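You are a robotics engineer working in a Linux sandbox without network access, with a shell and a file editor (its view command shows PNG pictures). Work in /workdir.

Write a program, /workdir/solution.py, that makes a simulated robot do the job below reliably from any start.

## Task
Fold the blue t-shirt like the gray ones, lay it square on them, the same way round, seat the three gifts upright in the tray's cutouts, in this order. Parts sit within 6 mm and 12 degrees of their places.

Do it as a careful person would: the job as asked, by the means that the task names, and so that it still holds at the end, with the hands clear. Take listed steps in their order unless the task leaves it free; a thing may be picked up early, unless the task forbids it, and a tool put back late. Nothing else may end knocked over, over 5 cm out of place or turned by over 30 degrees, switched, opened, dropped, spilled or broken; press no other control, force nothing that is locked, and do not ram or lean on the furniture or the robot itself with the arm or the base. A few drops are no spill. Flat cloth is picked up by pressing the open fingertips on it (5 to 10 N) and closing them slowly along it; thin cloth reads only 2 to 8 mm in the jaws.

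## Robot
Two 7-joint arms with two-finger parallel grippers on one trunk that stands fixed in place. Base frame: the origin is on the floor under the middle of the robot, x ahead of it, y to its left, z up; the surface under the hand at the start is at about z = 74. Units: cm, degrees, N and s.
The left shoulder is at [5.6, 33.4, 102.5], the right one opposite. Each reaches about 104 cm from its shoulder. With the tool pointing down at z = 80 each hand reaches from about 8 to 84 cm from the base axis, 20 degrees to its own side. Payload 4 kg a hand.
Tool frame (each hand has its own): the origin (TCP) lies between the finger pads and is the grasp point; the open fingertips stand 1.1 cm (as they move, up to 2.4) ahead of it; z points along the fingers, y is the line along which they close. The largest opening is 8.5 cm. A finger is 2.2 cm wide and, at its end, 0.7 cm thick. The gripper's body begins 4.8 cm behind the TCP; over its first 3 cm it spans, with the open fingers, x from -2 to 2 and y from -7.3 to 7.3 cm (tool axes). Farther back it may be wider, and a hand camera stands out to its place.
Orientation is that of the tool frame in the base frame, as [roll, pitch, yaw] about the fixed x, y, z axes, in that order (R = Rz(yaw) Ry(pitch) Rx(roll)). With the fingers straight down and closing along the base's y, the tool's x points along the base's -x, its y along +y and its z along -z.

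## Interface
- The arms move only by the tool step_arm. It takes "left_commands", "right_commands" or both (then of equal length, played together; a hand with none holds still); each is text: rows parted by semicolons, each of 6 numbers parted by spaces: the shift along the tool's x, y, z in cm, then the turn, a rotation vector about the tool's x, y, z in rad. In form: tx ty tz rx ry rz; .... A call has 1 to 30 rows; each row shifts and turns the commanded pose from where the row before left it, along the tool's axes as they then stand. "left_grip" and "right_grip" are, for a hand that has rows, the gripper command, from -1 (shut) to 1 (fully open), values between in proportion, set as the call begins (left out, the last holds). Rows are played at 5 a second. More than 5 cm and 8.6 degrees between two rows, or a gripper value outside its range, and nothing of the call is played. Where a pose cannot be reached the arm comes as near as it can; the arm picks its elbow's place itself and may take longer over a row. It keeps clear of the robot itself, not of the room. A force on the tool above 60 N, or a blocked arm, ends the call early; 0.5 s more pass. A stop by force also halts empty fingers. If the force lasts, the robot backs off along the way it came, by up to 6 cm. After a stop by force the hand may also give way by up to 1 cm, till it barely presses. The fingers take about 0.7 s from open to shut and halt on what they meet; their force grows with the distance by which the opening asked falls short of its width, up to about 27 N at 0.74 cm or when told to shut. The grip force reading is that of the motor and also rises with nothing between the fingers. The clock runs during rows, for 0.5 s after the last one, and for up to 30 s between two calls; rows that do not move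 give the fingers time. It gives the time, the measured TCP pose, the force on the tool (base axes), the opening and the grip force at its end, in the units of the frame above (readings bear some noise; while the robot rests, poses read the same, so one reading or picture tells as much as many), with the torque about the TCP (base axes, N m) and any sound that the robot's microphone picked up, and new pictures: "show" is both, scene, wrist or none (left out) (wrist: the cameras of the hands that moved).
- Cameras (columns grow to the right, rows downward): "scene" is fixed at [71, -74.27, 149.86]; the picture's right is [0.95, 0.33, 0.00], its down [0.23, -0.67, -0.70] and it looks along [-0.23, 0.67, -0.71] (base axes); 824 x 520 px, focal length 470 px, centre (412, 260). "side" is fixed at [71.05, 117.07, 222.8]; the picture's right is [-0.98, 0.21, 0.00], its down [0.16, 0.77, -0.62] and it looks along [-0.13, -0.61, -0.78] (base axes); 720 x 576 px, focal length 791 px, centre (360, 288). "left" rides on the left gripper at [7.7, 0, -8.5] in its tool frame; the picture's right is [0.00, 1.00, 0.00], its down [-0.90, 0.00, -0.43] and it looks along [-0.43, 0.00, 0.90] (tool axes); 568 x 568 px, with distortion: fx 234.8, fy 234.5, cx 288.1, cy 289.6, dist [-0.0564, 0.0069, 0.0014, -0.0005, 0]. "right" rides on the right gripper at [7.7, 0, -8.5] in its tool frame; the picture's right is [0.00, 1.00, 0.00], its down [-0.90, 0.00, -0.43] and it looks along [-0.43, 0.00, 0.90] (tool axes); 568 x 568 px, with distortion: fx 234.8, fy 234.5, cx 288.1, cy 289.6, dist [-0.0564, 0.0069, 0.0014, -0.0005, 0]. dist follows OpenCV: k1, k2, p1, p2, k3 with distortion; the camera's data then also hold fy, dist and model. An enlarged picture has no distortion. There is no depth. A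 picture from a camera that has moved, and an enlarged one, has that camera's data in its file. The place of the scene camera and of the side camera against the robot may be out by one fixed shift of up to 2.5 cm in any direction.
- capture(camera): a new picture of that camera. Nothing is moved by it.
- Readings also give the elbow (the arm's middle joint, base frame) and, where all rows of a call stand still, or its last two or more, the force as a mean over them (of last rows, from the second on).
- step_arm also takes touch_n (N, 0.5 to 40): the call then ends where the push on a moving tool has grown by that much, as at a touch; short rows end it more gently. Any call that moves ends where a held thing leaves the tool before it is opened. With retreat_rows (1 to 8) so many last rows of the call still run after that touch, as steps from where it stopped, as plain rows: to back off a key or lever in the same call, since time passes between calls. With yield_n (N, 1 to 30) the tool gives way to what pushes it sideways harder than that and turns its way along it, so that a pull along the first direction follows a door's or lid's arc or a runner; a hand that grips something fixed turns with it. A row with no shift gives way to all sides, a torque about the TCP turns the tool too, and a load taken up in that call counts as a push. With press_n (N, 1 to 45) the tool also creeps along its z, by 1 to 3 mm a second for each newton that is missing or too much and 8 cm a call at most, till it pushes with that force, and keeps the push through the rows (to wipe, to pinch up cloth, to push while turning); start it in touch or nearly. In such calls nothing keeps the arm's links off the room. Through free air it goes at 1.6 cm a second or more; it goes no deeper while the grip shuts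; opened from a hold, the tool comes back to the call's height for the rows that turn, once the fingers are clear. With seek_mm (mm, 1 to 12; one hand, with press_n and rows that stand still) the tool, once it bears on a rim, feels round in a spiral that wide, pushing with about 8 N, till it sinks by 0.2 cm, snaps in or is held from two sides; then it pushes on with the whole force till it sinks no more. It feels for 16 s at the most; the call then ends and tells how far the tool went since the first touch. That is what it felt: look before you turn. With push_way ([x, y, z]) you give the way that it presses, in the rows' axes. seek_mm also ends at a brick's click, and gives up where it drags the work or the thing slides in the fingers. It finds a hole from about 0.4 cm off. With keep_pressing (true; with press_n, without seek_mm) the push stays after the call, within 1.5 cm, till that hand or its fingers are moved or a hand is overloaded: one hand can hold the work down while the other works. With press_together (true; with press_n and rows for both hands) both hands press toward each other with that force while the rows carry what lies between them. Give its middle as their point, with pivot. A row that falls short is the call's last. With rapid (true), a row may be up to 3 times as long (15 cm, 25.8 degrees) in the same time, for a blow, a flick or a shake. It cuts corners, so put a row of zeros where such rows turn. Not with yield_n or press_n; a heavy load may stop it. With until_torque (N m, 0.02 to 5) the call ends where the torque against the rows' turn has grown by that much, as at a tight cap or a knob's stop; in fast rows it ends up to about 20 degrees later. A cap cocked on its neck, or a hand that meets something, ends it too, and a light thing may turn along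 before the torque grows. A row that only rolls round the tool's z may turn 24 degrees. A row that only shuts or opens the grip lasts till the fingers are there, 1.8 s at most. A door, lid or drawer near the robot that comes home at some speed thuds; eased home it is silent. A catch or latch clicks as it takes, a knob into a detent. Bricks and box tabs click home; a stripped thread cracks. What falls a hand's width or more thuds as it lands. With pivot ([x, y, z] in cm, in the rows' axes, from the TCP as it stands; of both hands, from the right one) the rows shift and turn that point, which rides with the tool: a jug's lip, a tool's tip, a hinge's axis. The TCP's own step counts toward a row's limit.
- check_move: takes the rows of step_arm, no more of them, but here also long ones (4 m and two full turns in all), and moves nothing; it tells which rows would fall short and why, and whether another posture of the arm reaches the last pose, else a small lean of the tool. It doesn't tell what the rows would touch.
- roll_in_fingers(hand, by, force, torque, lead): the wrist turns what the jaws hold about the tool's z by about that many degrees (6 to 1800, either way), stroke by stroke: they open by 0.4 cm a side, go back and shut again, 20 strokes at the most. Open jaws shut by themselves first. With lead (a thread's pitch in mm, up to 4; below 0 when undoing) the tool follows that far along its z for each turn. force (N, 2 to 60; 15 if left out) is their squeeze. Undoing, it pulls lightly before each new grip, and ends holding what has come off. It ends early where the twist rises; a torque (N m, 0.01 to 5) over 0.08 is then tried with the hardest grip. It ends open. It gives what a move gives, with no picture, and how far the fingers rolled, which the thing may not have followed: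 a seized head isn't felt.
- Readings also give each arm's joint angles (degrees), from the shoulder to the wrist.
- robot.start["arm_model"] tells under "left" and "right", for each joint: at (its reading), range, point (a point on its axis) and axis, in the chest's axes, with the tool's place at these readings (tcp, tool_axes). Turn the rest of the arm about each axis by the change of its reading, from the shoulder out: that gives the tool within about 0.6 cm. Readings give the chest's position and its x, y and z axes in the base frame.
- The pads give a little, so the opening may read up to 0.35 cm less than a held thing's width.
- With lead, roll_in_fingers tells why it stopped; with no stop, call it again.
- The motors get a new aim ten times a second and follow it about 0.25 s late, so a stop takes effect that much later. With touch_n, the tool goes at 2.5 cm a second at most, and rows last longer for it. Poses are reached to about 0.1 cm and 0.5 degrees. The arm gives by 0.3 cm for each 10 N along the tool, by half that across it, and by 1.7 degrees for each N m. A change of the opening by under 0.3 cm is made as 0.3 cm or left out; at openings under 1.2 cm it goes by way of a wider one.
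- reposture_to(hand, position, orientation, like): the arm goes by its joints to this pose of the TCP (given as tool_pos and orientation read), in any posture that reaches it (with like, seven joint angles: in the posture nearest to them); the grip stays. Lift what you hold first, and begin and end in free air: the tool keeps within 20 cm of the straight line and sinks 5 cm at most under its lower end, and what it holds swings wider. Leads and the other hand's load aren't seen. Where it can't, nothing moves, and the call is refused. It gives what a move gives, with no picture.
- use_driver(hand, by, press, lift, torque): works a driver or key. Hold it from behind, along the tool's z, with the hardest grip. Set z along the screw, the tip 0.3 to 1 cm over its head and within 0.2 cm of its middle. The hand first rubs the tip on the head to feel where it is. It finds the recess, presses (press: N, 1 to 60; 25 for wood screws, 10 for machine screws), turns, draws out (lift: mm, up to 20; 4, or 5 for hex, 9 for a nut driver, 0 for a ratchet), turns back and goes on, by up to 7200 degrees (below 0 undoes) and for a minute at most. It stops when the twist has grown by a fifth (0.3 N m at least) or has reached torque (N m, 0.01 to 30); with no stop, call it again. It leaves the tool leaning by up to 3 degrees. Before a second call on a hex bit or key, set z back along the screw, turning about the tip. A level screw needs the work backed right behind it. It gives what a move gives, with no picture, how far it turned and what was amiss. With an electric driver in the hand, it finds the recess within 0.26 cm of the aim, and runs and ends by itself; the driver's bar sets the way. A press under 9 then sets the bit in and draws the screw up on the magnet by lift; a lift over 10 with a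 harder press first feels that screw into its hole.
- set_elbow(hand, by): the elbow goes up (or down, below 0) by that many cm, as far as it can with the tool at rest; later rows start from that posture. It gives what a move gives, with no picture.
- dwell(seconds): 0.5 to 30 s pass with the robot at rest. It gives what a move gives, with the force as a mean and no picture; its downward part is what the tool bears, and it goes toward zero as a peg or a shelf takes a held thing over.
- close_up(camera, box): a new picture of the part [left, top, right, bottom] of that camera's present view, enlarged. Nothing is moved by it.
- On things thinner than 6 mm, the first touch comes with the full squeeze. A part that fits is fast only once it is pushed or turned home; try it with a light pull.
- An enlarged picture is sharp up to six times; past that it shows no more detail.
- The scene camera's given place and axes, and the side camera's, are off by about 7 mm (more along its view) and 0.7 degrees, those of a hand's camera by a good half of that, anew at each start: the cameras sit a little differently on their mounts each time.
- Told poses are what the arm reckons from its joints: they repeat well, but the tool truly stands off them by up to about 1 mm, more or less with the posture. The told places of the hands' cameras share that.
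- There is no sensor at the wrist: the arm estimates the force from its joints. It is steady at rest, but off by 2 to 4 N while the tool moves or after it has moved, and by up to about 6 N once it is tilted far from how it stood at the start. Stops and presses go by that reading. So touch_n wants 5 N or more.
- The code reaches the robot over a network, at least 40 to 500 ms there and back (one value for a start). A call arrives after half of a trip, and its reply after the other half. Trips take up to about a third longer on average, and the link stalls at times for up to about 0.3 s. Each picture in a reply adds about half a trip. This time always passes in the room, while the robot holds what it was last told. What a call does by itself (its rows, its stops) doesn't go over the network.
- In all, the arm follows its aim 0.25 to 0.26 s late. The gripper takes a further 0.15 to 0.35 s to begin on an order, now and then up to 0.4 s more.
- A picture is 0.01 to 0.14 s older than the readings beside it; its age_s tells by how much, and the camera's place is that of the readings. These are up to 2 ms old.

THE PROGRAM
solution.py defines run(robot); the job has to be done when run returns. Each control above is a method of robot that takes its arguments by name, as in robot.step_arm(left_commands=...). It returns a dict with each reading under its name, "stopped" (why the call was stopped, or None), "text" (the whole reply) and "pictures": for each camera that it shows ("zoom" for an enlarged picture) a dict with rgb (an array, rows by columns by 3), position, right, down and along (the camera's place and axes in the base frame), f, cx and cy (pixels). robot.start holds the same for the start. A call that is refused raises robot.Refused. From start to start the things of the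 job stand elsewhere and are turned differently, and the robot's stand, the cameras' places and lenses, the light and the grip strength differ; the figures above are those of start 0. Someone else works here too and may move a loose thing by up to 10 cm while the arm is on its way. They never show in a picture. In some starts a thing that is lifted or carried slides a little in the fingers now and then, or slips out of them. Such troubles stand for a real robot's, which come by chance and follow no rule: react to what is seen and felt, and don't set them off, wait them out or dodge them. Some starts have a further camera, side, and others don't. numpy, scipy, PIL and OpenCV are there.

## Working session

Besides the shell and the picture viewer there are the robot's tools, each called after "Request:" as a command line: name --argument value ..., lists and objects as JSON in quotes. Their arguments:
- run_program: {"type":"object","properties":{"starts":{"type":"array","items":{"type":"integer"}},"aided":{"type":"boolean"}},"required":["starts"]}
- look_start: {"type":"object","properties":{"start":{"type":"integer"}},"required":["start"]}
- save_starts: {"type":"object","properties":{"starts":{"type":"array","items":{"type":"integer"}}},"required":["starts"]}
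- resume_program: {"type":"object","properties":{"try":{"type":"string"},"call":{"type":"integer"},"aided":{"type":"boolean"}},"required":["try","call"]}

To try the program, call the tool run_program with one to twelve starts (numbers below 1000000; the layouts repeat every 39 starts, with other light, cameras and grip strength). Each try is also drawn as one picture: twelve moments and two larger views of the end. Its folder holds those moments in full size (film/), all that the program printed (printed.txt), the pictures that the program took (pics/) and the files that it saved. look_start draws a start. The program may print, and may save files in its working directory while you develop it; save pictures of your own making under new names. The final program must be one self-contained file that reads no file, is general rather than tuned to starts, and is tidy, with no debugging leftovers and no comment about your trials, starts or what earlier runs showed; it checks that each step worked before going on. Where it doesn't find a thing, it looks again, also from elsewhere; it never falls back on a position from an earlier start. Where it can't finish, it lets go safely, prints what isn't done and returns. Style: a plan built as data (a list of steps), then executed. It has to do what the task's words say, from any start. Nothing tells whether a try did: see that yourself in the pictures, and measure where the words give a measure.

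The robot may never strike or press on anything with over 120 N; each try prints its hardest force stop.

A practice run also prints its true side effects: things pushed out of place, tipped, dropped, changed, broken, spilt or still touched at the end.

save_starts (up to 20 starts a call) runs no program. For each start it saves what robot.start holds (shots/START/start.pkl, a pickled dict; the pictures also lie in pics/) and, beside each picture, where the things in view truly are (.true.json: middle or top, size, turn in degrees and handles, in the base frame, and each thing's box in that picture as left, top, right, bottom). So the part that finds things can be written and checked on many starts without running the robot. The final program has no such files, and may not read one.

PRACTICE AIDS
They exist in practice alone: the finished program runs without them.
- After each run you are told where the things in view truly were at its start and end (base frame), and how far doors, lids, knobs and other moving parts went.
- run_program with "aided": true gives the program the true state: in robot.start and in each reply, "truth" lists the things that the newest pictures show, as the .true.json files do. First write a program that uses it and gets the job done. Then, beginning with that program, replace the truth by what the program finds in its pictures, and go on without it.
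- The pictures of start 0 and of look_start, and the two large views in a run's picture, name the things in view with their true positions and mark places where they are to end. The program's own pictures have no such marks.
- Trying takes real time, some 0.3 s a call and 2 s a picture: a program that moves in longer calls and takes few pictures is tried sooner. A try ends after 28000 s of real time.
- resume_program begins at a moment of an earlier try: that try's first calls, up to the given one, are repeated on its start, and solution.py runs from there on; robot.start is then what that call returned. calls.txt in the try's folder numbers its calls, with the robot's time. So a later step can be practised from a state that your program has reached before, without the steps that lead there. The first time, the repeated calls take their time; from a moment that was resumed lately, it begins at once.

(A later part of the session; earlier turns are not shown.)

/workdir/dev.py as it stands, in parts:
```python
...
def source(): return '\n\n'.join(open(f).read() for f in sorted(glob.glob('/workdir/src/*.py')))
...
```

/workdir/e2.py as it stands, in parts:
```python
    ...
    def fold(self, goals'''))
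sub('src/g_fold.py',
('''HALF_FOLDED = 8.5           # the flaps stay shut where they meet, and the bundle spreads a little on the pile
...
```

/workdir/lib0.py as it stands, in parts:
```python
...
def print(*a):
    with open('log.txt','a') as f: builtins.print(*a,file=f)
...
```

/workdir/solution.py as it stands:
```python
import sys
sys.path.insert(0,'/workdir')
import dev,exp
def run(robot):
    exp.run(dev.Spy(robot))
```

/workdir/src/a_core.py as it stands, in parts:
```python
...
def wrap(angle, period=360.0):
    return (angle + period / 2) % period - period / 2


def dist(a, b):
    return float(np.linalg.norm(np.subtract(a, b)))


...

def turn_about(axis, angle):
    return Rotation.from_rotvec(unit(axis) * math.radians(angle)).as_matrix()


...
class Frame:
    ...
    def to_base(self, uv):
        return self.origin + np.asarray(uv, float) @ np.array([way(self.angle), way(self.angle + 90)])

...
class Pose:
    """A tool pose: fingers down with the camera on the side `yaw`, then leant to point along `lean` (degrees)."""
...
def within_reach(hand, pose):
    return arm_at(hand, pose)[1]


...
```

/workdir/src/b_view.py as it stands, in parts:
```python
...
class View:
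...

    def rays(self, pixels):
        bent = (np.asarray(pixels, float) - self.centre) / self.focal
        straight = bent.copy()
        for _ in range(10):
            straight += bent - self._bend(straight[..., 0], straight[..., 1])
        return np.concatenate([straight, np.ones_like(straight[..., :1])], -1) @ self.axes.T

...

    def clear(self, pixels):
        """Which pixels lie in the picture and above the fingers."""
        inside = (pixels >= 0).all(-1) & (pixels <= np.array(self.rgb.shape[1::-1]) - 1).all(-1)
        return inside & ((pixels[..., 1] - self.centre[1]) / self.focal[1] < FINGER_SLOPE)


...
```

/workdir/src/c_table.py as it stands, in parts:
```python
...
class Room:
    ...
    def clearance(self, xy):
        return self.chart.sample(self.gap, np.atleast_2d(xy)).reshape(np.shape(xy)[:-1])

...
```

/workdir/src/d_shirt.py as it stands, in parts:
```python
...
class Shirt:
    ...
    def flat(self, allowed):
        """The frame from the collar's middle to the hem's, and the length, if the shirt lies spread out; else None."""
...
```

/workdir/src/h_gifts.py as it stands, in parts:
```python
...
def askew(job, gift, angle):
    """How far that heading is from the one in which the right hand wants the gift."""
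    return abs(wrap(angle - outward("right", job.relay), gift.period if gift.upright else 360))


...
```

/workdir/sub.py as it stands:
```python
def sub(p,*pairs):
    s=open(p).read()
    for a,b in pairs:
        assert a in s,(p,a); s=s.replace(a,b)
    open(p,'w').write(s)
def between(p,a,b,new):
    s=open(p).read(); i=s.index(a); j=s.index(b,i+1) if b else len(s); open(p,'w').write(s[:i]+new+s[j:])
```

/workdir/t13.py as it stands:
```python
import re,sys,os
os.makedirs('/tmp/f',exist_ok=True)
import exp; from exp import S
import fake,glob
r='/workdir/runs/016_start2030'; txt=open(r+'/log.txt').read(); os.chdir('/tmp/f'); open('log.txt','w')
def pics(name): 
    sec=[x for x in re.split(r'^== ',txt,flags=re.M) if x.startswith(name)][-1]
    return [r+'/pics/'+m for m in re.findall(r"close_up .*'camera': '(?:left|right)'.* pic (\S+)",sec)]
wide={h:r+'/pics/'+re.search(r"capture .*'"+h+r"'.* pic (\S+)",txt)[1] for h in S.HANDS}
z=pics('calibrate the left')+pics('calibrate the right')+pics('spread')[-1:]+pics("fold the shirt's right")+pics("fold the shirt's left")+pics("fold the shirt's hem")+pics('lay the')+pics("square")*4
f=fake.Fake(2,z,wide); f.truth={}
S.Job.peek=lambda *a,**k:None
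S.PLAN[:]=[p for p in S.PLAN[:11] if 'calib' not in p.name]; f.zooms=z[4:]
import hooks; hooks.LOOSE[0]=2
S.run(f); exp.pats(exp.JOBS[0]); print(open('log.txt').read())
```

```bash
cd /workdir; cat src/d_things.py src/h_gifts.py
```

```text
# ---------------------------------------------------------------- seeing the gifts and their cutouts

BRUSH_SIZES = (7.0, 2.9), (6.75, 2.65)      # seen from above: upright, and lying on its side


@dataclass
class Gift:
    name: str
    length: float
    width: float
    height: float
    period: float           # a turn by this much leaves it looking the same
    frame: Frame = None     # where it was last seen: heading to the purse's flap, or with a lying brush's top on the right
    upright: bool = True

    def outline(self):
        if self.length == self.width:
            return self.frame.to_base([self.width / 2 * way(angle) for angle in range(0, 360, 10)])
        return self.frame.to_base(along_ring(rectangle(self.length, self.width), 0.3))


def all_gifts():
    return {gift.name: gift for gift in (Gift("tin", 5.2, 5.2, 2.6, 1.0), Gift("purse", 6.6, 4.6, 2.2, 360.0),
                                         Gift("brush", 7.0, 3.0, 2.7, 180.0))}


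def find_tin(chart, allowed):
    """The frame at the centre of a circle of the tin's size that is greener than all round it, even where it glares."""
    green, cells = greenness(chart), chart.around(4.0)
    radii, score = np.linalg.norm(cells, axis=-1), np.where(allowed, 1.0, 0.0)
    for angle in range(0, 360, 60):
        lid, beside = ((cells @ way(angle) > 0.8 * radii) & (np.abs(radii - radius) < 0.4) for radius in (2.3, 3.4))
        contrast = np.float32(lid / lid.sum() - beside / beside.sum())
        score = np.minimum(score, cv2.filter2D(np.clip(green, 0.0, 0.3), -1, contrast))
    if score.max() < 0.035:
        raise NotInView("the tin is not in view")
    middle = chart.xy[np.unravel_index(score.argmax(), score.shape)]
    rays, radii = np.array([way(angle) for angle in range(0, 360, 6)]), np.arange(2.2, 3.3, 0.02)
    for _ in range(2):
        drop = np.gradient(chart.sample(green, middle + radii[:, None, None] * rays), axis=0)
        rim = middle + radii[ndimage.gaussian_filter1d(drop, 2, axis=0).argmin(0), None] * rays
        middle = optimize.least_squares(lambda x: np.linalg.norm(rim - x[:2], axis=1) - x[2], [*middle, 2.6],
                                        loss="cauchy", f_scale=0.05).x[:2]
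    return Frame(middle, 0.0)


def find_purse(chart, allowed):
    """The frame of the red box of the purse's size, heading to its bright button."""
    solid = chart.opened(ndimage.binary_fill_holes(chart.closed(chart.opened(purse_red(chart), 0.15), 1.0)), 1.2)
    boxes = [(tight_box(chart.outline(patch, 0.1)), patch) for patch in chart.patches(solid & allowed, 12)]
    boxes = [(abs(length - 6.6) + abs(width - 4.6), frame, patch) for (frame, length, width), patch in boxes]
    miss, frame, patch = min(boxes, key=lambda box: box[0], default=(np.inf, None, None))
    if miss > 4.0:
        raise NotInView("the purse is not in view")
    inner = ndimage.binary_erosion(patch, chart.disc(2.0))
    button = chart.xy[inner][ndimage.gaussian_filter(chart.bright, 0.25 * chart.scale)[inner].argmax()]
    return Frame(frame.origin, frame.angle + (180 if frame.to_local(button)[0] < 0 else 0))


def find_brush(chart, allowed, angles, least=0.06):
    """The frame of the brown or black rectangle of the brush's size that has sharp edges all round."""
    brown = (np.abs(chart.green) < 0.3) & ((chart.blue < 0.4) | (chart.bright + 0.7 * chart.blue < -0.4))
    allowed = allowed & ndimage.binary_erosion(chart.closed(brown, 0.7) & chart.seen, chart.disc(1.8))
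    slopes = np.array([np.gradient(layer) for layer in (chart.bright, chart.blue)]) * chart.scale
    cells = chart.around(4.6)
    blur, best = max(0.2, 1.3 / chart.scale), (0.0, None)
    for angle, size in product(angles, BRUSH_SIZES):
        score = allowed.astype(np.float32)
        for normal, half, run in ((angle, size[0] / 2, 1.1), (angle + 90, size[1] / 2, 3.0)):
            edges = np.minimum(np.hypot(*np.tensordot(way(normal), slopes, (0, 1))), 0.3 / blur).astype(np.float32)
            u, v = np.moveaxis(Frame(np.zeros(2), normal).to_local(cells), -1, 0)
            for side, end in rectangle(2 * half, run):
                piece = np.abs(v - end) < run / 2
                line, band = (np.exp(-((u - side) / spread) ** 2) * piece for spread in (blur, 3 * blur))
                kernel = (line / line.sum() - 0.7 * band / band.sum()) * blur
                score *= np.maximum(cv2.filter2D(edges, -1, kernel.astype(np.float32)), 0) ** (1 / 8)
        cell = np.unravel_index(score.argmax(), score.shape)
        best = max(best, (score[cell], Frame(chart.xy[cell], angle)), key=lambda entry: entry[0])
    if best[0] < least:
        raise NotInView("the brush is not in view")
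    return best[1]


FIND_BY_COLOUR = {"tin": find_tin, "purse": find_purse}


def find_gift(views, gift, tray, ruled_out=(), everywhere=False):
    """Where the gift lies on the table, roughly; the pile's print and the empty cutouts would mislead."""
    chart = Chart(views, TABLE + gift.height + 0.4, (22, -55 if everywhere else -25), (86, 78), 5)
    uv = tray.to_local(chart.xy)
    light = chart.opened((chart.bright > -0.8) & (np.abs(chart.green) < 0.28) & chart.seen, 3)
    table = chart.closed(chart.patches(light, 0)[0], 9)
    for place in ruled_out:
        table &= np.linalg.norm(chart.xy - place, axis=-1) > 3
    if gift.name == "brush":
        dull = ndimage.gaussian_filter(chart.bright + 2 * chart.green, 0.5 * chart.scale) < -0.35
        misleading = (CUTOUT_MIDDLES["brush"], (4.0, 3.0)) if everywhere else ((0, 0), np.add(TRAY_SIZE, 2))
        gift.frame = find_brush(chart, table & dull & ~in_box(uv, *misleading), range(0, 180, 9), 0.03)
    else:
        gift.frame = FIND_BY_COLOUR[gift.name](chart, table & ~in_box(uv, PILE_MIDDLE, (16.0, 17.0)))


def measure_gift(view, gift):
    """Measures the gift in a view from straight above it."""
    middle = gift.frame.origin
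    chart = Chart([view], TABLE + gift.height, middle - 8, middle + 8, 14)
    if gift.name != "brush":
        gift.frame = FIND_BY_COLOUR[gift.name](chart, chart.seen)
        return
    near = np.linalg.norm(chart.xy - middle, axis=-1) < 4
    frame = find_brush(chart, near, find_brush(chart, near, range(0, 180, 6)).angle + np.arange(-4, 5))
    uv = frame.to_local(chart.xy)
    left, right = (np.median(chart.bright[in_box(uv, (0, v), (5.0, 0.7))]) for v in (0.75, -0.75))
    gift.upright = abs(left - right) < 0.4
    gift.frame = Frame(frame.origin, frame.angle + (180 if right < left else 0))


def within_insert(view, gift):
    """Whether the insert's light face shows all round the gift."""
    chart = Chart([view], INSERT_TOP, gift.frame.origin - 7, gift.frame.origin + 7, 6)
    ring = gift.frame.to_base(along_ring(rectangle(gift.length + 1.6, gift.width + 1.6), 0.3))
    return np.mean(chart.sample(chart.blue, ring) > NEUTRAL) > 0.6


def measure_cutout(view, place):
    """The frame of the patch at this place that is darker than the insert."""
    chart = Chart([view], INSERT_TOP, place.origin - 7, place.origin + 7, 16)
    uv = place.to_local(chart.xy)
    light = np.percentile(chart.bright[in_box(uv, (0, 0), (10.0, 9.0))], 85)
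    darker = ndimage.binary_fill_holes(chart.bright < light - 0.33)
    for patch in chart.patches(chart.opened(darker, 0.4), 12):
        frame, length, width = tight_box(chart.outline(patch, 0.1))
        if dist(frame.origin, place.origin) < 3 and length < 9.5:
            if length - width < 1:
                return Frame(chart.xy[patch].mean(0), place.angle)
            return Frame(frame.origin, place.angle + wrap(frame.angle - place.angle, 180))
    raise NotInView("a cutout is not in view")
# ---------------------------------------------------------------- seating the gifts

GRIP_DEPTH = 1.0            # the fingers hold no more of a gift than stands out of its cutout
ABOVE_BOARD = TABLE + 1.45
TRAY_FLOOR = TABLE + 0.4
ON_THE_RIM = 0.75           # a gift that stops higher than this above its seat has not entered the cutout
ABOVE_PILE = TABLE + 15.0


def see_gift(job, gift, hand=None):
    """Measures the gift from close by, after a search if it is not where it was; returns the hand that looked."""
    ruled_out = []
    for attempt in range(7):
        searched = gift.frame is None
        try:
            if searched:
                find_gift(job.overviews(attempt), gift, job.tray, ruled_out, everywhere=attempt > 1)
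            looker = hand or ("left" if gift.frame.origin[1] > job.relay[1] + 8 else "right")
            for _ in range(3):
                before = gift.frame.origin
                measure_gift(job.sight(looker, at(before, TABLE + gift.height)), gift)
                if dist(before, gift.frame.origin) < 1.0:
                    return looker
        except Trouble:
            if searched and gift.frame:
                ruled_out.append(gift.frame.origin)
            gift.frame = hand = None
    raise Trouble(f"the {gift.name} is nowhere to be seen")


def locate_gifts(job):
    """Finds the gifts, and a free place within both arms' reach where one hand can leave them to the other."""
    views = job.find_tray()
    job.room = Room(views, job.tray)
    places = [np.array([x, y], float) for x in range(40, 57, 2) for y in range(-14, 23, 2)]
    places = [xy for xy in places if all(within_reach(hand, Pose(at(xy, TABLE + 10))) for hand in HANDS)]
    job.relay = max(places, key=lambda xy: min(job.room.clearance(xy), 15) - 0.1 * dist(xy, (48, 0)))
    for gift in job.gifts.values():
        gift.frame = None
        with suppress(NotInView):
            find_gift(views, gift, job.tray)
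        see_gift(job, gift)


def grasp_pose(xy, z, yaw, lean, span):
    """The pose in which jaws shut on that span reach down to height z, leaning about the line along which they close."""
    return Pose(at(xy, z + 1.1 * math.sin(math.radians(abs(lean)))), yaw, lean * way(yaw), tips_ahead(span))


def detour(job, start, end):
    """The corners by which a low path from one place to another keeps clear of the pile."""
    def effort(corners):
        points = [job.tray.to_local(start), *corners, job.tray.to_local(end)]
        legs = list(zip(points, points[1:]))
        return sum(dist(a, b) * (1 + 20 * in_box(np.linspace(a, b, 40), PILE_MIDDLE, np.add(PILE_SIZE, 10)).mean()) + 1
                   for a, b in legs)
    corners = [(u, v) for u in (13.0, -24.0) for v in (17.0, -17.0)]
    best = min((route for count in range(3) for route in permutations(corners, count)), key=effort)
    return [job.tray.to_base(corner) for corner in best]


def check_hold(job, hand, gift, span):
    if abs(job.arms.width(hand) + 0.15 - span) > 0.75:
        raise Trouble(f"the {hand} hand does not hold the {gift.name}")


def take(job, hand, gift, pose, span):
    arms = job.arms
    arms.settle(hand, [pose.raised(7.0), pose.raised(3.0)], min(span + 2.6, FULL_OPENING))
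    if arms.move({hand: pose}, step=0.5, touch_n=7):
        arms.move({hand: arms.aim[hand].raised(0.4)})
    arms.grip({hand: 0.0})
    check_hold(job, hand, gift, span)


def carry(job, hand, goal, z):
    """Takes what the hand holds round the pile to above the goal, with the TCP at height z."""
    start = job.arms.aim[hand]
    corners = detour(job, start.p[:2], goal.p[:2])
    route = [Pose(at(start.p, z), start.yaw, start.lean)] + [Pose(at(xy, z), goal.yaw, goal.lean) for xy in corners]
    job.arms.go({hand: route + [Pose(at(goal.p, z), goal.yaw, goal.lean)]}, step=3.0)


def let_go(job, hand, span):
    """Opens the jaws a little, and takes the hand straight up."""
    arms = job.arms
    arms.grip({hand: min(span + 1.4, FULL_OPENING)})
    start = arms.aim[hand]
    rise = arms.routes({hand: [(at(start.p, max(ABOVE_PILE, start.p[2] + 5)), start.yaw)]})
    arms.go({hand: [start.raised(1.5), start.raised(4.0)] + rise[hand]})


def set_down(job, hand, gift, pose, span, highest):
    """Lowers the gift till it stands on the table, which it meets at most that far above the pose."""
    job.arms.go({hand: pose.raised(highest + 0.5)}, step=2.0)
    check_hold(job, hand, gift, span)
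    job.arms.move({hand: pose.raised(-0.6)}, step=0.25, touch_n=6)
    let_go(job, hand, span)


def askew(job, gift, angle):
    """How far that heading is from the one in which the right hand wants the gift."""
    return abs(wrap(angle - outward("right", job.relay), gift.period if gift.upright else 360))


def plan_relay(job, hand, gift):
    """The poses to take the gift and to put it down at the relay place, and the span that the jaws shut on."""
    frame, offers = gift.frame, []
    pile = job.tray.to_base(PILE_MIDDLE + along_ring(rectangle(*np.add(PILE_SIZE, 4)), 0.5))
    others = cKDTree(np.vstack([pile] + [each.outline() for each in job.gifts.values() if each is not gift and each.frame]))
    here, there = outward(hand, frame.origin), outward(hand, job.relay)
    for swing in range(0, 360, 15 if gift.length == gift.width else 90):
        yaw, span = here + wrap(frame.angle + swing - here), gift.length if swing % 180 else gift.width
        fingers = [(u, side * (span / 2 + v)) for u in (-1.1, 0, 1.1) for v in np.arange(0.5, 2.6, 0.5) for side in (1, -1)]
        room = others.query(Frame(frame.origin, yaw).to_base(fingers))[0].min()
        cost = 10 * max(1.2 - room, 0) + (span - gift.width) + 0.01 * abs(yaw - here)
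        if abs(yaw - here) <= MOST_YAW:
            offers += [(cost + 0.01 * abs(turn) + 0.1 * askew(job, gift, frame.angle + there + turn - yaw) + 0.2 * abs(lean),
                        yaw, there + turn, lean, span) for turn in range(-120, 121, 10) for lean in range(-24, 25, 6)]
    for _, yaw, last_yaw, lean, span in sorted(offers):
        first = grasp_pose(frame.origin, ABOVE_BOARD, yaw, lean, span)
        last = grasp_pose(job.relay, TABLE + 0.3, last_yaw, lean, span)
        if within_reach(hand, first.raised(6)) and within_reach(hand, last.raised(7)):
            return first, last, span
    raise Trouble(f"the {gift.name} is out of reach")


def ready(job, gift):
    """Whether the gift lies on the bare table, near the relay place and turned to suit the right hand."""
    xy = gift.frame.origin
    return (job.room.clearance(xy) > 7 and within_reach("right", Pose(at(xy, TABLE + 12)))
            and dist(xy, job.relay) < (12 if gift.upright else 4) and askew(job, gift, gift.frame.angle) < (95 if gift.upright else 25))


def bring_gift(job, name):
    """Puts the gift down flat at the relay place."""
    gift = job.gifts[name]
    for _ in range(4):
        hand = see_gift(job, gift)
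        if ready(job, gift):
            return
        first, last, span = plan_relay(job, hand, gift)
        take(job, hand, gift, first, span)
        carry(job, hand, last, first.p[2] + 5.0)
        gift.frame = Frame(job.relay, gift.frame.angle + last.yaw - first.yaw)
        set_down(job, hand, gift, last, span, 2.0)
    raise Trouble(f"the {name} does not lie where it should")


def stand_brush_up(job):
    """Takes a brush that lies on its side by its ends and rolls it onto its bristles."""
    brush, hand = job.gifts["brush"], "right"
    for _ in range(3):
        if brush.upright:
            return
        heading, ahead = outward(hand, brush.frame.origin), tips_ahead(brush.length) - 0.6
        top = heading + wrap(brush.frame.angle - 90 - heading)
        first = Pose(at(brush.frame.to_base([0, -0.6]), TABLE + 1.6), top, -28 * way(top), ahead)
        last = Pose(at(brush.frame.origin, TABLE + 2.0), top, 58 * way(top), ahead)
        take(job, hand, brush, first, brush.length)
        job.arms.go({hand: [first.raised(4.0), last.raised(4.0)]})
        set_down(job, hand, brush, last, brush.length, 0.6)
        bring_gift(job, brush.name)
    raise Trouble("the brush does not stand upright")


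def see_cutout(job, gift):
    """The cutout's frame, from close by."""
    place = Frame(job.tray.to_base(CUTOUT_MIDDLES[gift.name]), job.tray.angle)
    for _ in range(3):
        try:
            found = measure_cutout(job.sight("right", at(place.origin, INSERT_TOP)), place)
        except NotInView:
            job.find_tray()
            place = Frame(job.tray.to_base(CUTOUT_MIDDLES[gift.name]), job.tray.angle)
            continue
        if dist(found.origin, place.origin) < 1.2:
            return found
        place = found
    raise Trouble(f"the {gift.name}'s cutout is not in view")


def plan_seating(job, gift, cutout):
    """The poses to take the gift and to seat it, with the least lean that the reach allows."""
    here, there = (outward("right", frame.origin) for frame in (gift.frame, cutout))
    yaws = here + wrap(gift.frame.angle - here, gift.period), there + wrap(cutout.angle - there)
    for lean in sorted(range(-24, 25, 3), key=abs):
        first, last = (grasp_pose(frame.origin, floor + gift.height - GRIP_DEPTH, yaw, lean, gift.width)
                       for frame, floor, yaw in zip((gift.frame, cutout), (TABLE, TRAY_FLOOR), yaws))
        if within_reach("right", first.raised(5)) and within_reach("right", last.raised(4)):
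            return first, last
    raise Trouble(f"the {gift.name}'s cutout is out of reach")


def height_of_top(job, hand, pose):
    """How far above this pose the shut fingertips meet something."""
    arms = job.arms
    arms.go({hand: [pose.raised(7.0)] * 3 + [pose.raised(1.6)]}, {hand: 0.0})
    arms.move({hand: pose.raised(-0.7)}, step=0.25, touch_n=7)
    met = arms.pose(hand).p[2] - pose.p[2]
    arms.go({hand: [pose.raised(2.0), pose.raised(9.0)]})
    return met


def check_seat(job, hand, gift, pose):
    """Sees that the gift lies in the insert where this pose has left it, and feels that it stands on the tray's floor."""
    cutout = gift.frame
    view = job.sight(hand, at(cutout.origin, TRAY_FLOOR + gift.height))
    measure_gift(view, gift)
    if dist(gift.frame.origin, cutout.origin) > 1.5 or not gift.upright or not within_insert(view, gift):
        raise Trouble(f"the {gift.name} is not in its cutout")
    top = pose.point(tips_ahead(gift.width)) + at(gift.frame.origin - cutout.origin, GRIP_DEPTH)
    if height_of_top(job, hand, Pose(top, pose.yaw, pose.lean, tips_ahead(0.0))) > 0.4:
        raise Trouble(f"the {gift.name} sits askew")


def seat_gift(job, name):
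    """Lowers the gift into its cutout, feeling for it if need be, and checks that it sits there."""
    gift, arms, hand = job.gifts[name], job.arms, "right"
    cutout = see_cutout(job, gift)
    if see_gift(job, gift, hand) != hand or not (gift.upright and ready(job, gift)):
        raise Trouble(f"the {name} has been moved")
    first, last = plan_seating(job, gift, cutout)
    take(job, hand, gift, first, gift.width)
    carry(job, hand, last, last.p[2] + 4.2)
    gift.frame = cutout
    arms.settle(hand, [last.raised(INSERT_TOP - TRAY_FLOOR + 0.6)])
    check_hold(job, hand, gift, gift.width)

    def still_to_go():
        return arms.pose(hand).p[2] - last.p[2]

    arms.move({hand: last.raised(-0.3)}, step=0.25, touch_n=6)
    if still_to_go() > 0.25:
        feel = {"seek_mm": 6} if still_to_go() > ON_THE_RIM else {}
        arms.play({hand: [arms.aim[hand]] * 4}, press_n=9, push_way=(-arms.aim[hand].R[2]).tolist(), **feel)
    if still_to_go() > ON_THE_RIM:
        carry(job, hand, first, last.p[2] + 4.2)
        gift.frame = Frame(first.p[:2], first.yaw)
        set_down(job, hand, gift, first, gift.width, 1.0)
        raise Trouble(f"the {name} does not go into its cutout")
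    let_go(job, hand, gift.width)
    check_seat(job, hand, gift, last)
```

```bash
cd /workdir; cp solution.py stub.py; python3 - <<'E'
s=open('src/a_core.py').read()
if not s.startswith('"""'):
    open('src/a_core.py','w').write('''"""Folds the blue t-shirt onto the gray pile, then seats the tin, the purse and the brush in the tray.

The job is the list PLAN near the end of this file. Everything is found with the two hand cameras.
"""
'''+s)
E
cat > build.py <<'E'
import dev,ast,re
src=dev.source(); open('/workdir/solution.py','w').write(src)
tree=ast.parse(src)
names=[n.name for n in ast.walk(tree) if isinstance(n,(ast.FunctionDef,ast.ClassDef))]
names+=[t.id for n in tree.body if isinstance(n,ast.Assign) for x in n.targets for t in ast.walk(x) if isinstance(t,ast.Name)]
names+=[a.asname or a.name for n in tree.body if isinstance(n,(ast.Import,ast.ImportFrom)) for a in n.names]
print('unused',[n for n in set(names) if not n.startswith('__') and len(re.findall(r'\b'+n+r'\b',src))<2])
print('lines',src.count('\n'),'long',[i+1 for i,l in enumerate(src.split('\n')) if len(l)>125])
E
python3 build.py; python3 t13.py 2>&1 | tail -3; python3 -c "import solution; print(len(solution.PLAN))"
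```

```text
unused ['on_plane', 'turn_about']
lines 1762 long [1107, 1255, 1581]
== pat chest
LOOK 7 check_stack area 353 print 18 whole True hems 0 [ 44.1 -35.4]

20
```

```bash
cd /workdir; grep -n "rays(\|on_plane\|turn_about" src/*.py *.py | grep -v "^solution" | cut -c1-120; python3 - <<'E'
from sub import sub,between
import re
s=open('src/b_view.py').read()
a=s.index('    def rays(self'); b=s.index('    def clear(self')
open('src/b_view.py','w').write(s[:a]+s[b:])
s=open('src/a_core.py').read()
a=s.index('def turn_about'); b=s.index('@dataclass\nclass Frame')
open('src/a_core.py','w').write(s[:a]+s[b:])
E
python3 build.py; for n in $(python3 build.py | grep -o "long.*" | grep -o "[0-9]\+"); do sed -n ${n}p solution.py; done
```

```text
src/a_core.py:68:def turn_about(axis, angle):
src/b_view.py:30:    def rays(self, pixels):
src/b_view.py:37:    def on_plane(self, pixels, z):
src/b_view.py:38:        rays = self.rays(pixels)
drawing.py:4:    X=np.stack(np.broadcast_arrays(mid[0]+g[:,None],mid[1]+g[None,:],np.float64(z)),-1)
geo.py:16:def rays(p,uv):
geo.py:27:    r=rays(p,uv); t=(z-p['position'][2])/r[...,2]
geo.py:32:    X=np.stack(np.broadcast_arrays(xs[:,None],ys[None,:],np.float64(z)),-1)
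unused []
lines 1747 long [1092, 1240, 1566]
    point = min(marks + [at(job.tray.to_base(PILE_MIDDLE), PILE_TOP)], key=lambda mark: dist(mark[:2], (45, 33 * SIDE[hand])))
        if flat and not face_up and abs(wrap(flat[0].angle - job.work.angle)) < 20 and dist(flat[0].origin, job.work.origin) < 7:
            and dist(xy, job.relay) < (12 if gift.upright else 4) and askew(job, gift, gift.frame.angle) < (95 if gift.upright else 25))
```

```bash
cd /workdir; python3 - <<'E'
from sub import sub
sub('src/f_job.py',("""    point = min(marks + [at(job.tray.to_base(PILE_MIDDLE), PILE_TOP)], key=lambda mark: dist(mark[:2], (45, 33 * SIDE[hand])))
""","""    marks.append(at(job.tray.to_base(PILE_MIDDLE), PILE_TOP))
    point = min(marks, key=lambda mark: dist(mark[:2], (45, 33 * SIDE[hand])))
"""))
sub('src/g_fold.py',("""        if flat and not face_up and abs(wrap(flat[0].angle - job.work.angle)) < 20 and dist(flat[0].origin, job.work.origin) < 7:
""","""        in_place = flat and abs(wrap(flat[0].angle - job.work.angle)) < 20 and dist(flat[0].origin, job.work.origin) < 7
        if in_place and not face_up:
"""))
sub('src/h_gifts.py',("""    xy = gift.frame.origin
    return (job.room.clearance(xy) > 7 and within_reach("right", Pose(at(xy, TABLE + 12)))
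            and dist(xy, job.relay) < (12 if gift.upright else 4) and askew(job, gift, gift.frame.angle) < (95 if gift.upright else 25))
""","""    xy = gift.frame.origin
    farthest, most_askew = (12, 95) if gift.upright else (4, 25)
    return (job.room.clearance(xy) > 7 and within_reach("right", Pose(at(xy, TABLE + 12)))
            and dist(xy, job.relay) < farthest and askew(job, gift, gift.frame.angle) < most_askew)
"""))
E
python3 build.py; python3 t13.py 2>&1 | tail -2; cp solution.py v1.py
```

```text
unused []
lines 1750 long []
LOOK 7 check_stack area 353 print 18 whole True hems 0 [ 44.1 -35.4]
```

Request:
run_program --starts '[4018,4025,4035,4040,4044,4048]'

```text
start 4018: the program ran to its end; ended at 1186 s after 440 calls; force stops 0; side effects: none; picture: runs/019_start4018/film.png
truly, at the start (base frame, cm): blue t-shirt middle [51.7, -0.9, 77.2], its own corners (two of the hem, then the upper outer ends) [[59.6, -0.5, 74.1], [52.4, -1.4, 74.1], [46.8, 8.9, 74.1], [57.2, -8.6, 74.1]], the middle of its top edge [43.3, 1.3, 74.5], 20% lying open; gift tray middle [53.5, -43.1, 74.9], turned -105.0 degrees; soap tin middle [58.0, 31.9, 76.5], turned -171.0 degrees; coin purse middle [56.0, 22.4, 75.8], turned -3.0 degrees; suede brush middle [52.2, 47.4, 75.5], turned 76.0 degrees; gift board middle [59.3, 33.8, 74.6], turned -93.0 degrees; folded gray t-shirt middle [48.3, -41.8, 77.5], turned -104.0 degrees; folded gray t-shirt middle [48.7, -42.3, 75.4], turned -105.0 degrees
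truly, at the end (base frame, cm): blue t-shirt middle [48.2, -42.2, 80.1], its own corners (two of the hem, then the upper outer ends) [[57.6, -43.2, 79.5], [52.2, -49.3, 79.0], [46.5, -46.5, 80.9], [49.2, -41.2, 79.4]], the middle of its top edge [59.5, -45.7, 78.1], 27% lying open; gift tray middle [53.5, -43.1, 74.9], turned -105.0 degrees; soap tin middle [67.4, -39.1, 75.7], turned 101.0 degrees; coin purse middle [65.2, -46.7, 75.5], turned -105.0 degrees; suede brush middle [63.5, -53.7, 75.7], turned -105.0 degrees; folded gray t-shirt middle [48.3, -41.8, 77.5], turned -104.0 degrees; folded gray t-shirt middle [48.7, -42.3, 75.4], turned -105.0 degrees; gift board middle [59.3, 33.8, 74.6], turned -93.0 degrees
check the shirt's width: the width is off by 2.2 cm
spreading the shirt: the left hand holds no cloth
check the shirt's width: the collar is off by 2.4 cm
The shirt lies folded on the pile and the three gifts are seated.

start 4025: the program ran to its end; ended at 512 s after 213 calls; force stops 0; side effects: none; picture: runs/019_start4025/film.png
truly, at the start (base frame, cm): blue t-shirt middle [47.3, 15.9, 77.2], its own corners (two of the hem, then the upper outer ends) [[39.4, 15.5, 74.1], [46.6, 16.4, 74.1], [52.2, 6.1, 74.1], [41.8, 23.6, 74.1]], the middle of its top edge [55.7, 13.7, 74.5], 21% lying open; gift tray middle [61.2, -18.3, 74.9], turned -16.0 degrees; soap tin middle [63.7, 42.6, 76.1], turned -30.0 degrees; coin purse middle [49.7, 56.1, 76.3], turned 75.0 degrees; suede brush middle [61.0, 57.8, 76.5], turned 74.0 degrees; gift board middle [53.0, 49.5, 74.6], turned -90.0 degrees
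truly, at the end (base frame, cm): blue t-shirt middle [59.2, -24.2, 79.9], its own corners (two of the hem, then the upper outer ends) [[55.8, -16.1, 79.6], [67.1, -19.3, 79.0], [65.1, -23.8, 79.8], [60.3, -21.5, 80.3]], the middle of its top edge [60.5, -11.4, 78.1], 29% lying open; gift tray middle [60.9, -18.4, 74.9], turned -16.0 degrees; soap tin middle [57.4, -4.7, 75.7], turned -58.0 degrees; coin purse middle [64.7, -6.6, 75.5], turned -16.0 degrees; suede brush middle [71.8, -8.8, 75.7], turned -16.0 degrees; gift board middle [53.0, 49.5, 74.6], turned -90.0 degrees; folded gray t-shirt middle [59.5, -23.5, 77.5], turned -16.0 degrees
The shirt lies folded on the pile and the three gifts are seated.

start 4035: the program ran to its end; ended at 1271 s after 444 calls; force stops 0; side effects: none; picture: runs/019_start4035/film.png
truly, at the start (base frame, cm): blue t-shirt middle [52.3, 15.9, 77.2], its own corners (two of the hem, then the upper outer ends) [[44.4, 15.5, 74.1], [51.6, 16.4, 74.1], [57.2, 6.1, 74.1], [46.8, 23.6, 74.1]], the middle of its top edge [60.7, 13.7, 74.5], 21% lying open; gift tray middle [51.1, -18.0, 74.9], turned -102.0 degrees; soap tin middle [50.2, 52.0, 76.5], turned 24.0 degrees; coin purse middle [59.8, 46.0, 76.3], turned -83.0 degrees; suede brush middle [45.0, 42.9, 75.5], turned -10.0 degrees; folded gray t-shirt middle [45.8, -17.0, 77.5], turned -102.0 degrees; folded gray t-shirt middle [46.3, -17.7, 75.4], turned -102.0 degrees; gift board middle [58.1, 48.0, 74.6], turned -93.0 degrees
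truly, at the end (base frame, cm): blue t-shirt middle [44.2, -16.3, 79.9], its own corners (two of the hem, then the upper outer ends) [[50.8, -16.7, 79.6], [45.6, -27.0, 78.2], [50.2, -19.1, 78.7], [47.6, -17.6, 79.1]], the middle of its top edge [57.4, -17.3, 78.7], 31% lying open; gift tray middle [51.0, -18.0, 74.9], turned -102.0 degrees; soap tin middle [64.6, -13.5, 75.7], turned -93.0 degrees; coin purse middle [62.9, -21.1, 75.5], turned -102.0 degrees; suede brush middle [61.7, -28.2, 75.7], turned 78.0 degrees; gift board middle [58.1, 48.0, 74.6], turned -93.0 degrees; folded gray t-shirt middle [45.8, -17.0, 77.5], turned -101.0 degrees
check that the shirt lies square: a corner is off by 2.6 cm
check the shirt's width: the width is off by 2.4 cm
The shirt lies folded on the pile and the three gifts are seated.

start 4040: the program ran to its end; ended at 837 s after 332 calls; force stops 0; side effects: none; picture: runs/019_start4040/film.png
truly, at the start (base frame, cm): blue t-shirt middle [57.3, 20.9, 77.2], its own corners (two of the hem, then the upper outer ends) [[49.4, 20.5, 74.1], [56.6, 21.4, 74.1], [62.2, 11.1, 74.1], [51.8, 28.6, 74.1]], the middle of its top edge [65.7, 18.7, 74.5], 21% lying open; gift tray middle [61.0, -13.9, 74.9], turned -68.0 degrees; soap tin middle [60.7, 63.7, 76.5], turned -117.0 degrees; coin purse middle [64.4, 43.4, 75.8], turned 26.0 degrees; suede brush middle [69.0, 58.1, 76.5], turned 96.0 degrees; gift board middle [63.7, 56.1, 74.6], turned -76.0 degrees; folded gray t-shirt middle [56.0, -15.9, 77.5], turned -68.0 degrees; folded gray t-shirt middle [56.6, -15.9, 75.4], turned -69.0 degrees
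truly, at the end (base frame, cm): blue t-shirt middle [54.9, -16.9, 80.0], its own corners (two of the hem, then the upper outer ends) [[59.4, -12.0, 78.7], [63.2, -17.5, 78.9], [55.6, -12.4, 81.4], [58.0, -18.2, 79.6]], the middle of its top edge [66.7, -13.9, 78.7], 27% lying open; gift tray middle [61.0, -13.9, 74.9], turned -69.0 degrees; soap tin middle [70.0, -2.7, 75.7], turned 158.0 degrees; coin purse middle [72.8, -10.0, 75.5], turned -68.0 degrees; suede brush middle [75.2, -16.7, 75.7], turned 111.0 degrees; gift board middle [63.7, 56.1, 74.6], turned -76.0 degrees
check the shirt's width: the width is off by 1.7 cm
spreading the shirt: the left hand holds no cloth
seat the purse: a move ended early: stopped in row 15 (right hand): the held thing left the tool; the commanded pose is now the measured one
bring the brush: a move ended early: stopped in row 7 (left hand): the held thing left the tool; the commanded pose is now the measured one
The shirt lies folded on the pile and the three gifts are seated.

start 4044: the program ran to its end; ended at 530 s after 220 calls; force stops 0; side effects: none; picture: runs/019_start4044/film.png
truly, at the start (base frame, cm): blue t-shirt middle [57.4, -48.4, 77.2], its own corners (two of the hem, then the upper outer ends) [[65.3, -48.2, 74.1], [58.0, -48.8, 74.1], [52.7, -38.4, 74.1], [62.6, -56.3, 74.1]], the middle of its top edge [49.1, -45.9, 74.5], 20% lying open; gift tray middle [51.6, -17.8, 74.9], turned -80.0 degrees; soap tin middle [51.8, 58.4, 76.0], turned -79.0 degrees; coin purse middle [51.8, 48.1, 76.3], turned -80.0 degrees; suede brush middle [61.4, 57.7, 76.4], turned 18.0 degrees; folded gray t-shirt middle [46.4, -18.8, 77.5], turned -80.0 degrees; folded gray t-shirt middle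 [47.1, -18.2, 75.4], turned -80.0 degrees; gift board middle [52.7, 47.2, 74.6], turned -89.0 degrees
truly, at the end (base frame, cm): blue t-shirt middle [45.9, -19.1, 79.9], its own corners (two of the hem, then the upper outer ends) [[53.8, -12.9, 80.4], [56.6, -22.6, 78.7], [49.3, -15.9, 80.7], [45.2, -19.2, 79.7]], the middle of its top edge [57.3, -17.2, 78.7], 26% lying open; gift tray middle [51.6, -17.8, 74.9], turned -80.0 degrees; soap tin middle [62.5, -8.7, 75.7], turned -176.0 degrees; coin purse middle [64.0, -16.3, 75.5], turned -80.0 degrees; suede brush middle [65.2, -23.4, 75.7], turned -80.0 degrees; gift board middle [52.7, 47.2, 74.6], turned -89.0 degrees; folded gray t-shirt middle [46.4, -18.8, 77.5], turned -80.0 degrees; folded gray t-shirt middle [47.1, -18.2, 75.4], turned -80.0 degrees
The shirt lies folded on the pile and the three gifts are seated.

start 4048: the program ran to its end; ended at 1051 s after 386 calls; force stops 0; side effects: none; picture: runs/019_start4048/film.png
truly, at the start (base frame, cm): blue t-shirt middle [51.7, 14.1, 77.2], its own corners (two of the hem, then the upper outer ends) [[59.6, 14.6, 74.1], [52.4, 13.7, 74.1], [46.8, 23.9, 74.1], [57.2, 6.4, 74.1]], the middle of its top edge [43.3, 16.3, 74.5], 20% lying open; gift tray middle [51.0, -27.0, 74.9], turned -98.0 degrees; soap tin middle [46.6, 48.8, 76.0], turned 176.0 degrees; coin purse middle [57.3, 56.7, 76.3], turned 127.0 degrees; suede brush middle [64.9, 56.9, 76.5], turned 13.0 degrees; gift board middle [58.0, 49.5, 74.6], turned -90.0 degrees; folded gray t-shirt middle [45.7, -26.3, 77.5], turned -98.0 degrees; folded gray t-shirt middle [46.2, -27.0, 75.4], turned -99.0 degrees
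truly, at the end (base frame, cm): blue t-shirt middle [44.4, -25.9, 80.1], its own corners (two of the hem, then the upper outer ends) [[52.9, -25.1, 78.7], [51.7, -32.3, 78.7], [46.0, -28.0, 80.1], [44.1, -23.4, 79.3]], the middle of its top edge [55.4, -28.7, 78.8], 25% lying open; gift tray middle [51.0, -27.0, 74.9], turned -98.0 degrees; soap tin middle [64.3, -21.6, 75.7], turned 63.0 degrees; coin purse middle [63.2, -29.3, 75.5], turned -98.0 degrees; suede brush middle [61.9, -36.4, 75.7], turned -99.0 degrees; folded gray t-shirt middle [45.7, -26.3, 77.5], turned -98.0 degrees; gift board middle [58.0, 49.5, 74.6], turned -90.0 degrees; folded gray t-shirt middle [46.2, -27.0, 75.4], turned -99.0 degrees
check the shirt's width: the width is off by 1.4 cm
bring the brush: a move ended early: stopped in row 8 (left hand): the held thing left the tool; the commanded pose is now the measured one
The shirt lies folded on the pile and the three gifts are seated.
```

```bash
cd /workdir; head -c 1500 runs/019_start4025/calls.txt; ls runs/019_start4025 runs/019_start4025/film; ls runs/019_start4025/pics | wc -l;  ls runs/019_start4025/pics | tail -4; python3 -c "
from PIL import Image; print(Image.open('runs/019_start4025/film.png').size)"
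```

```text
1 7.7 s reposture_to
2 15.2 s reposture_to
3 16.0 s step_arm
4 16.2 s capture
5 16.4 s capture
6 23.0 s step_arm
7 26.3 s step_arm
8 26.4 s close_up
9 32.2 s step_arm
10 32.3 s close_up
11 36.1 s step_arm
12 39.4 s step_arm
13 39.5 s close_up
14 45.3 s step_arm
15 45.4 s close_up
16 49.1 s step_arm
17 49.3 s close_up
18 53.3 s step_arm
19 55.2 s step_arm
20 61.4 s step_arm
21 64.3 s step_arm
22 66.5 s step_arm
23 73.0 s step_arm
24 77.8 s step_arm
25 80.0 s step_arm
26 82.8 s step_arm
27 84.8 s step_arm
28 88.0 s step_arm
29 88.1 s close_up
30 92.4 s step_arm
31 94.4 s step_arm
32 97.0 s step_arm
33 100.0 s step_arm
34 101.7 s step_arm
35 103.9 s step_arm
36 109.5 s step_arm
37 111.7 s step_arm
38 113.9 s step_arm
39 117.5 s step_arm
40 117.7 s close_up
41 121.3 s step_arm
42 123.2 s step_arm
43 125.2 s step_arm
44 128.3 s step_arm
45 130.7 s step_arm
46 132.9 s step_arm
47 135.5 s step_arm
48 135.6 s close_up
49 138.3 s step_arm
50 140.9 s step_arm
51 142.8 s step_arm
52 144.6 s step_arm
53 148.1 s step_arm
54 149.9 s step_arm
55 152.7 s step_arm
56 155.9 s step_arm
57 156.0 s close_up
58 159.2 s step_arm
59 163.2 s step_arm
60 165.3 s step_arm
61 167.1 s step_arm
62 169.2 s step_arm
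63 171.2 s step_arm
64 174.0 s step_arm
65 177.2 s step_arm
66 177.3 s close_up
67 182.9 s step_arm
68 184.9 s step_arm
69 186.9 s step_arm
70 192.6 s step_arm
71 194.6 s step_arm
72 196.8 s step_arm
73 201.0 s step_arm
74 205.0 s reposture_to
75 205.2 s close_up
76 206.7 s step_arm
77 206.9 s cruns/019_start4025:
calls.txt
film
film.png
pics
printed.txt
solution.py

runs/019_start4025/film:
00_0s.png
01_32s.png
02_61s.png
03_80s.png
04_109s.png
05_141s.png
06_183s.png
07_230s.png
08_292s.png
09_347s.png
10_433s.png
11_512s.png
82
235_zoom.json
235_zoom.png
249_zoom.json
249_zoom.png
(1280, 1000)
```

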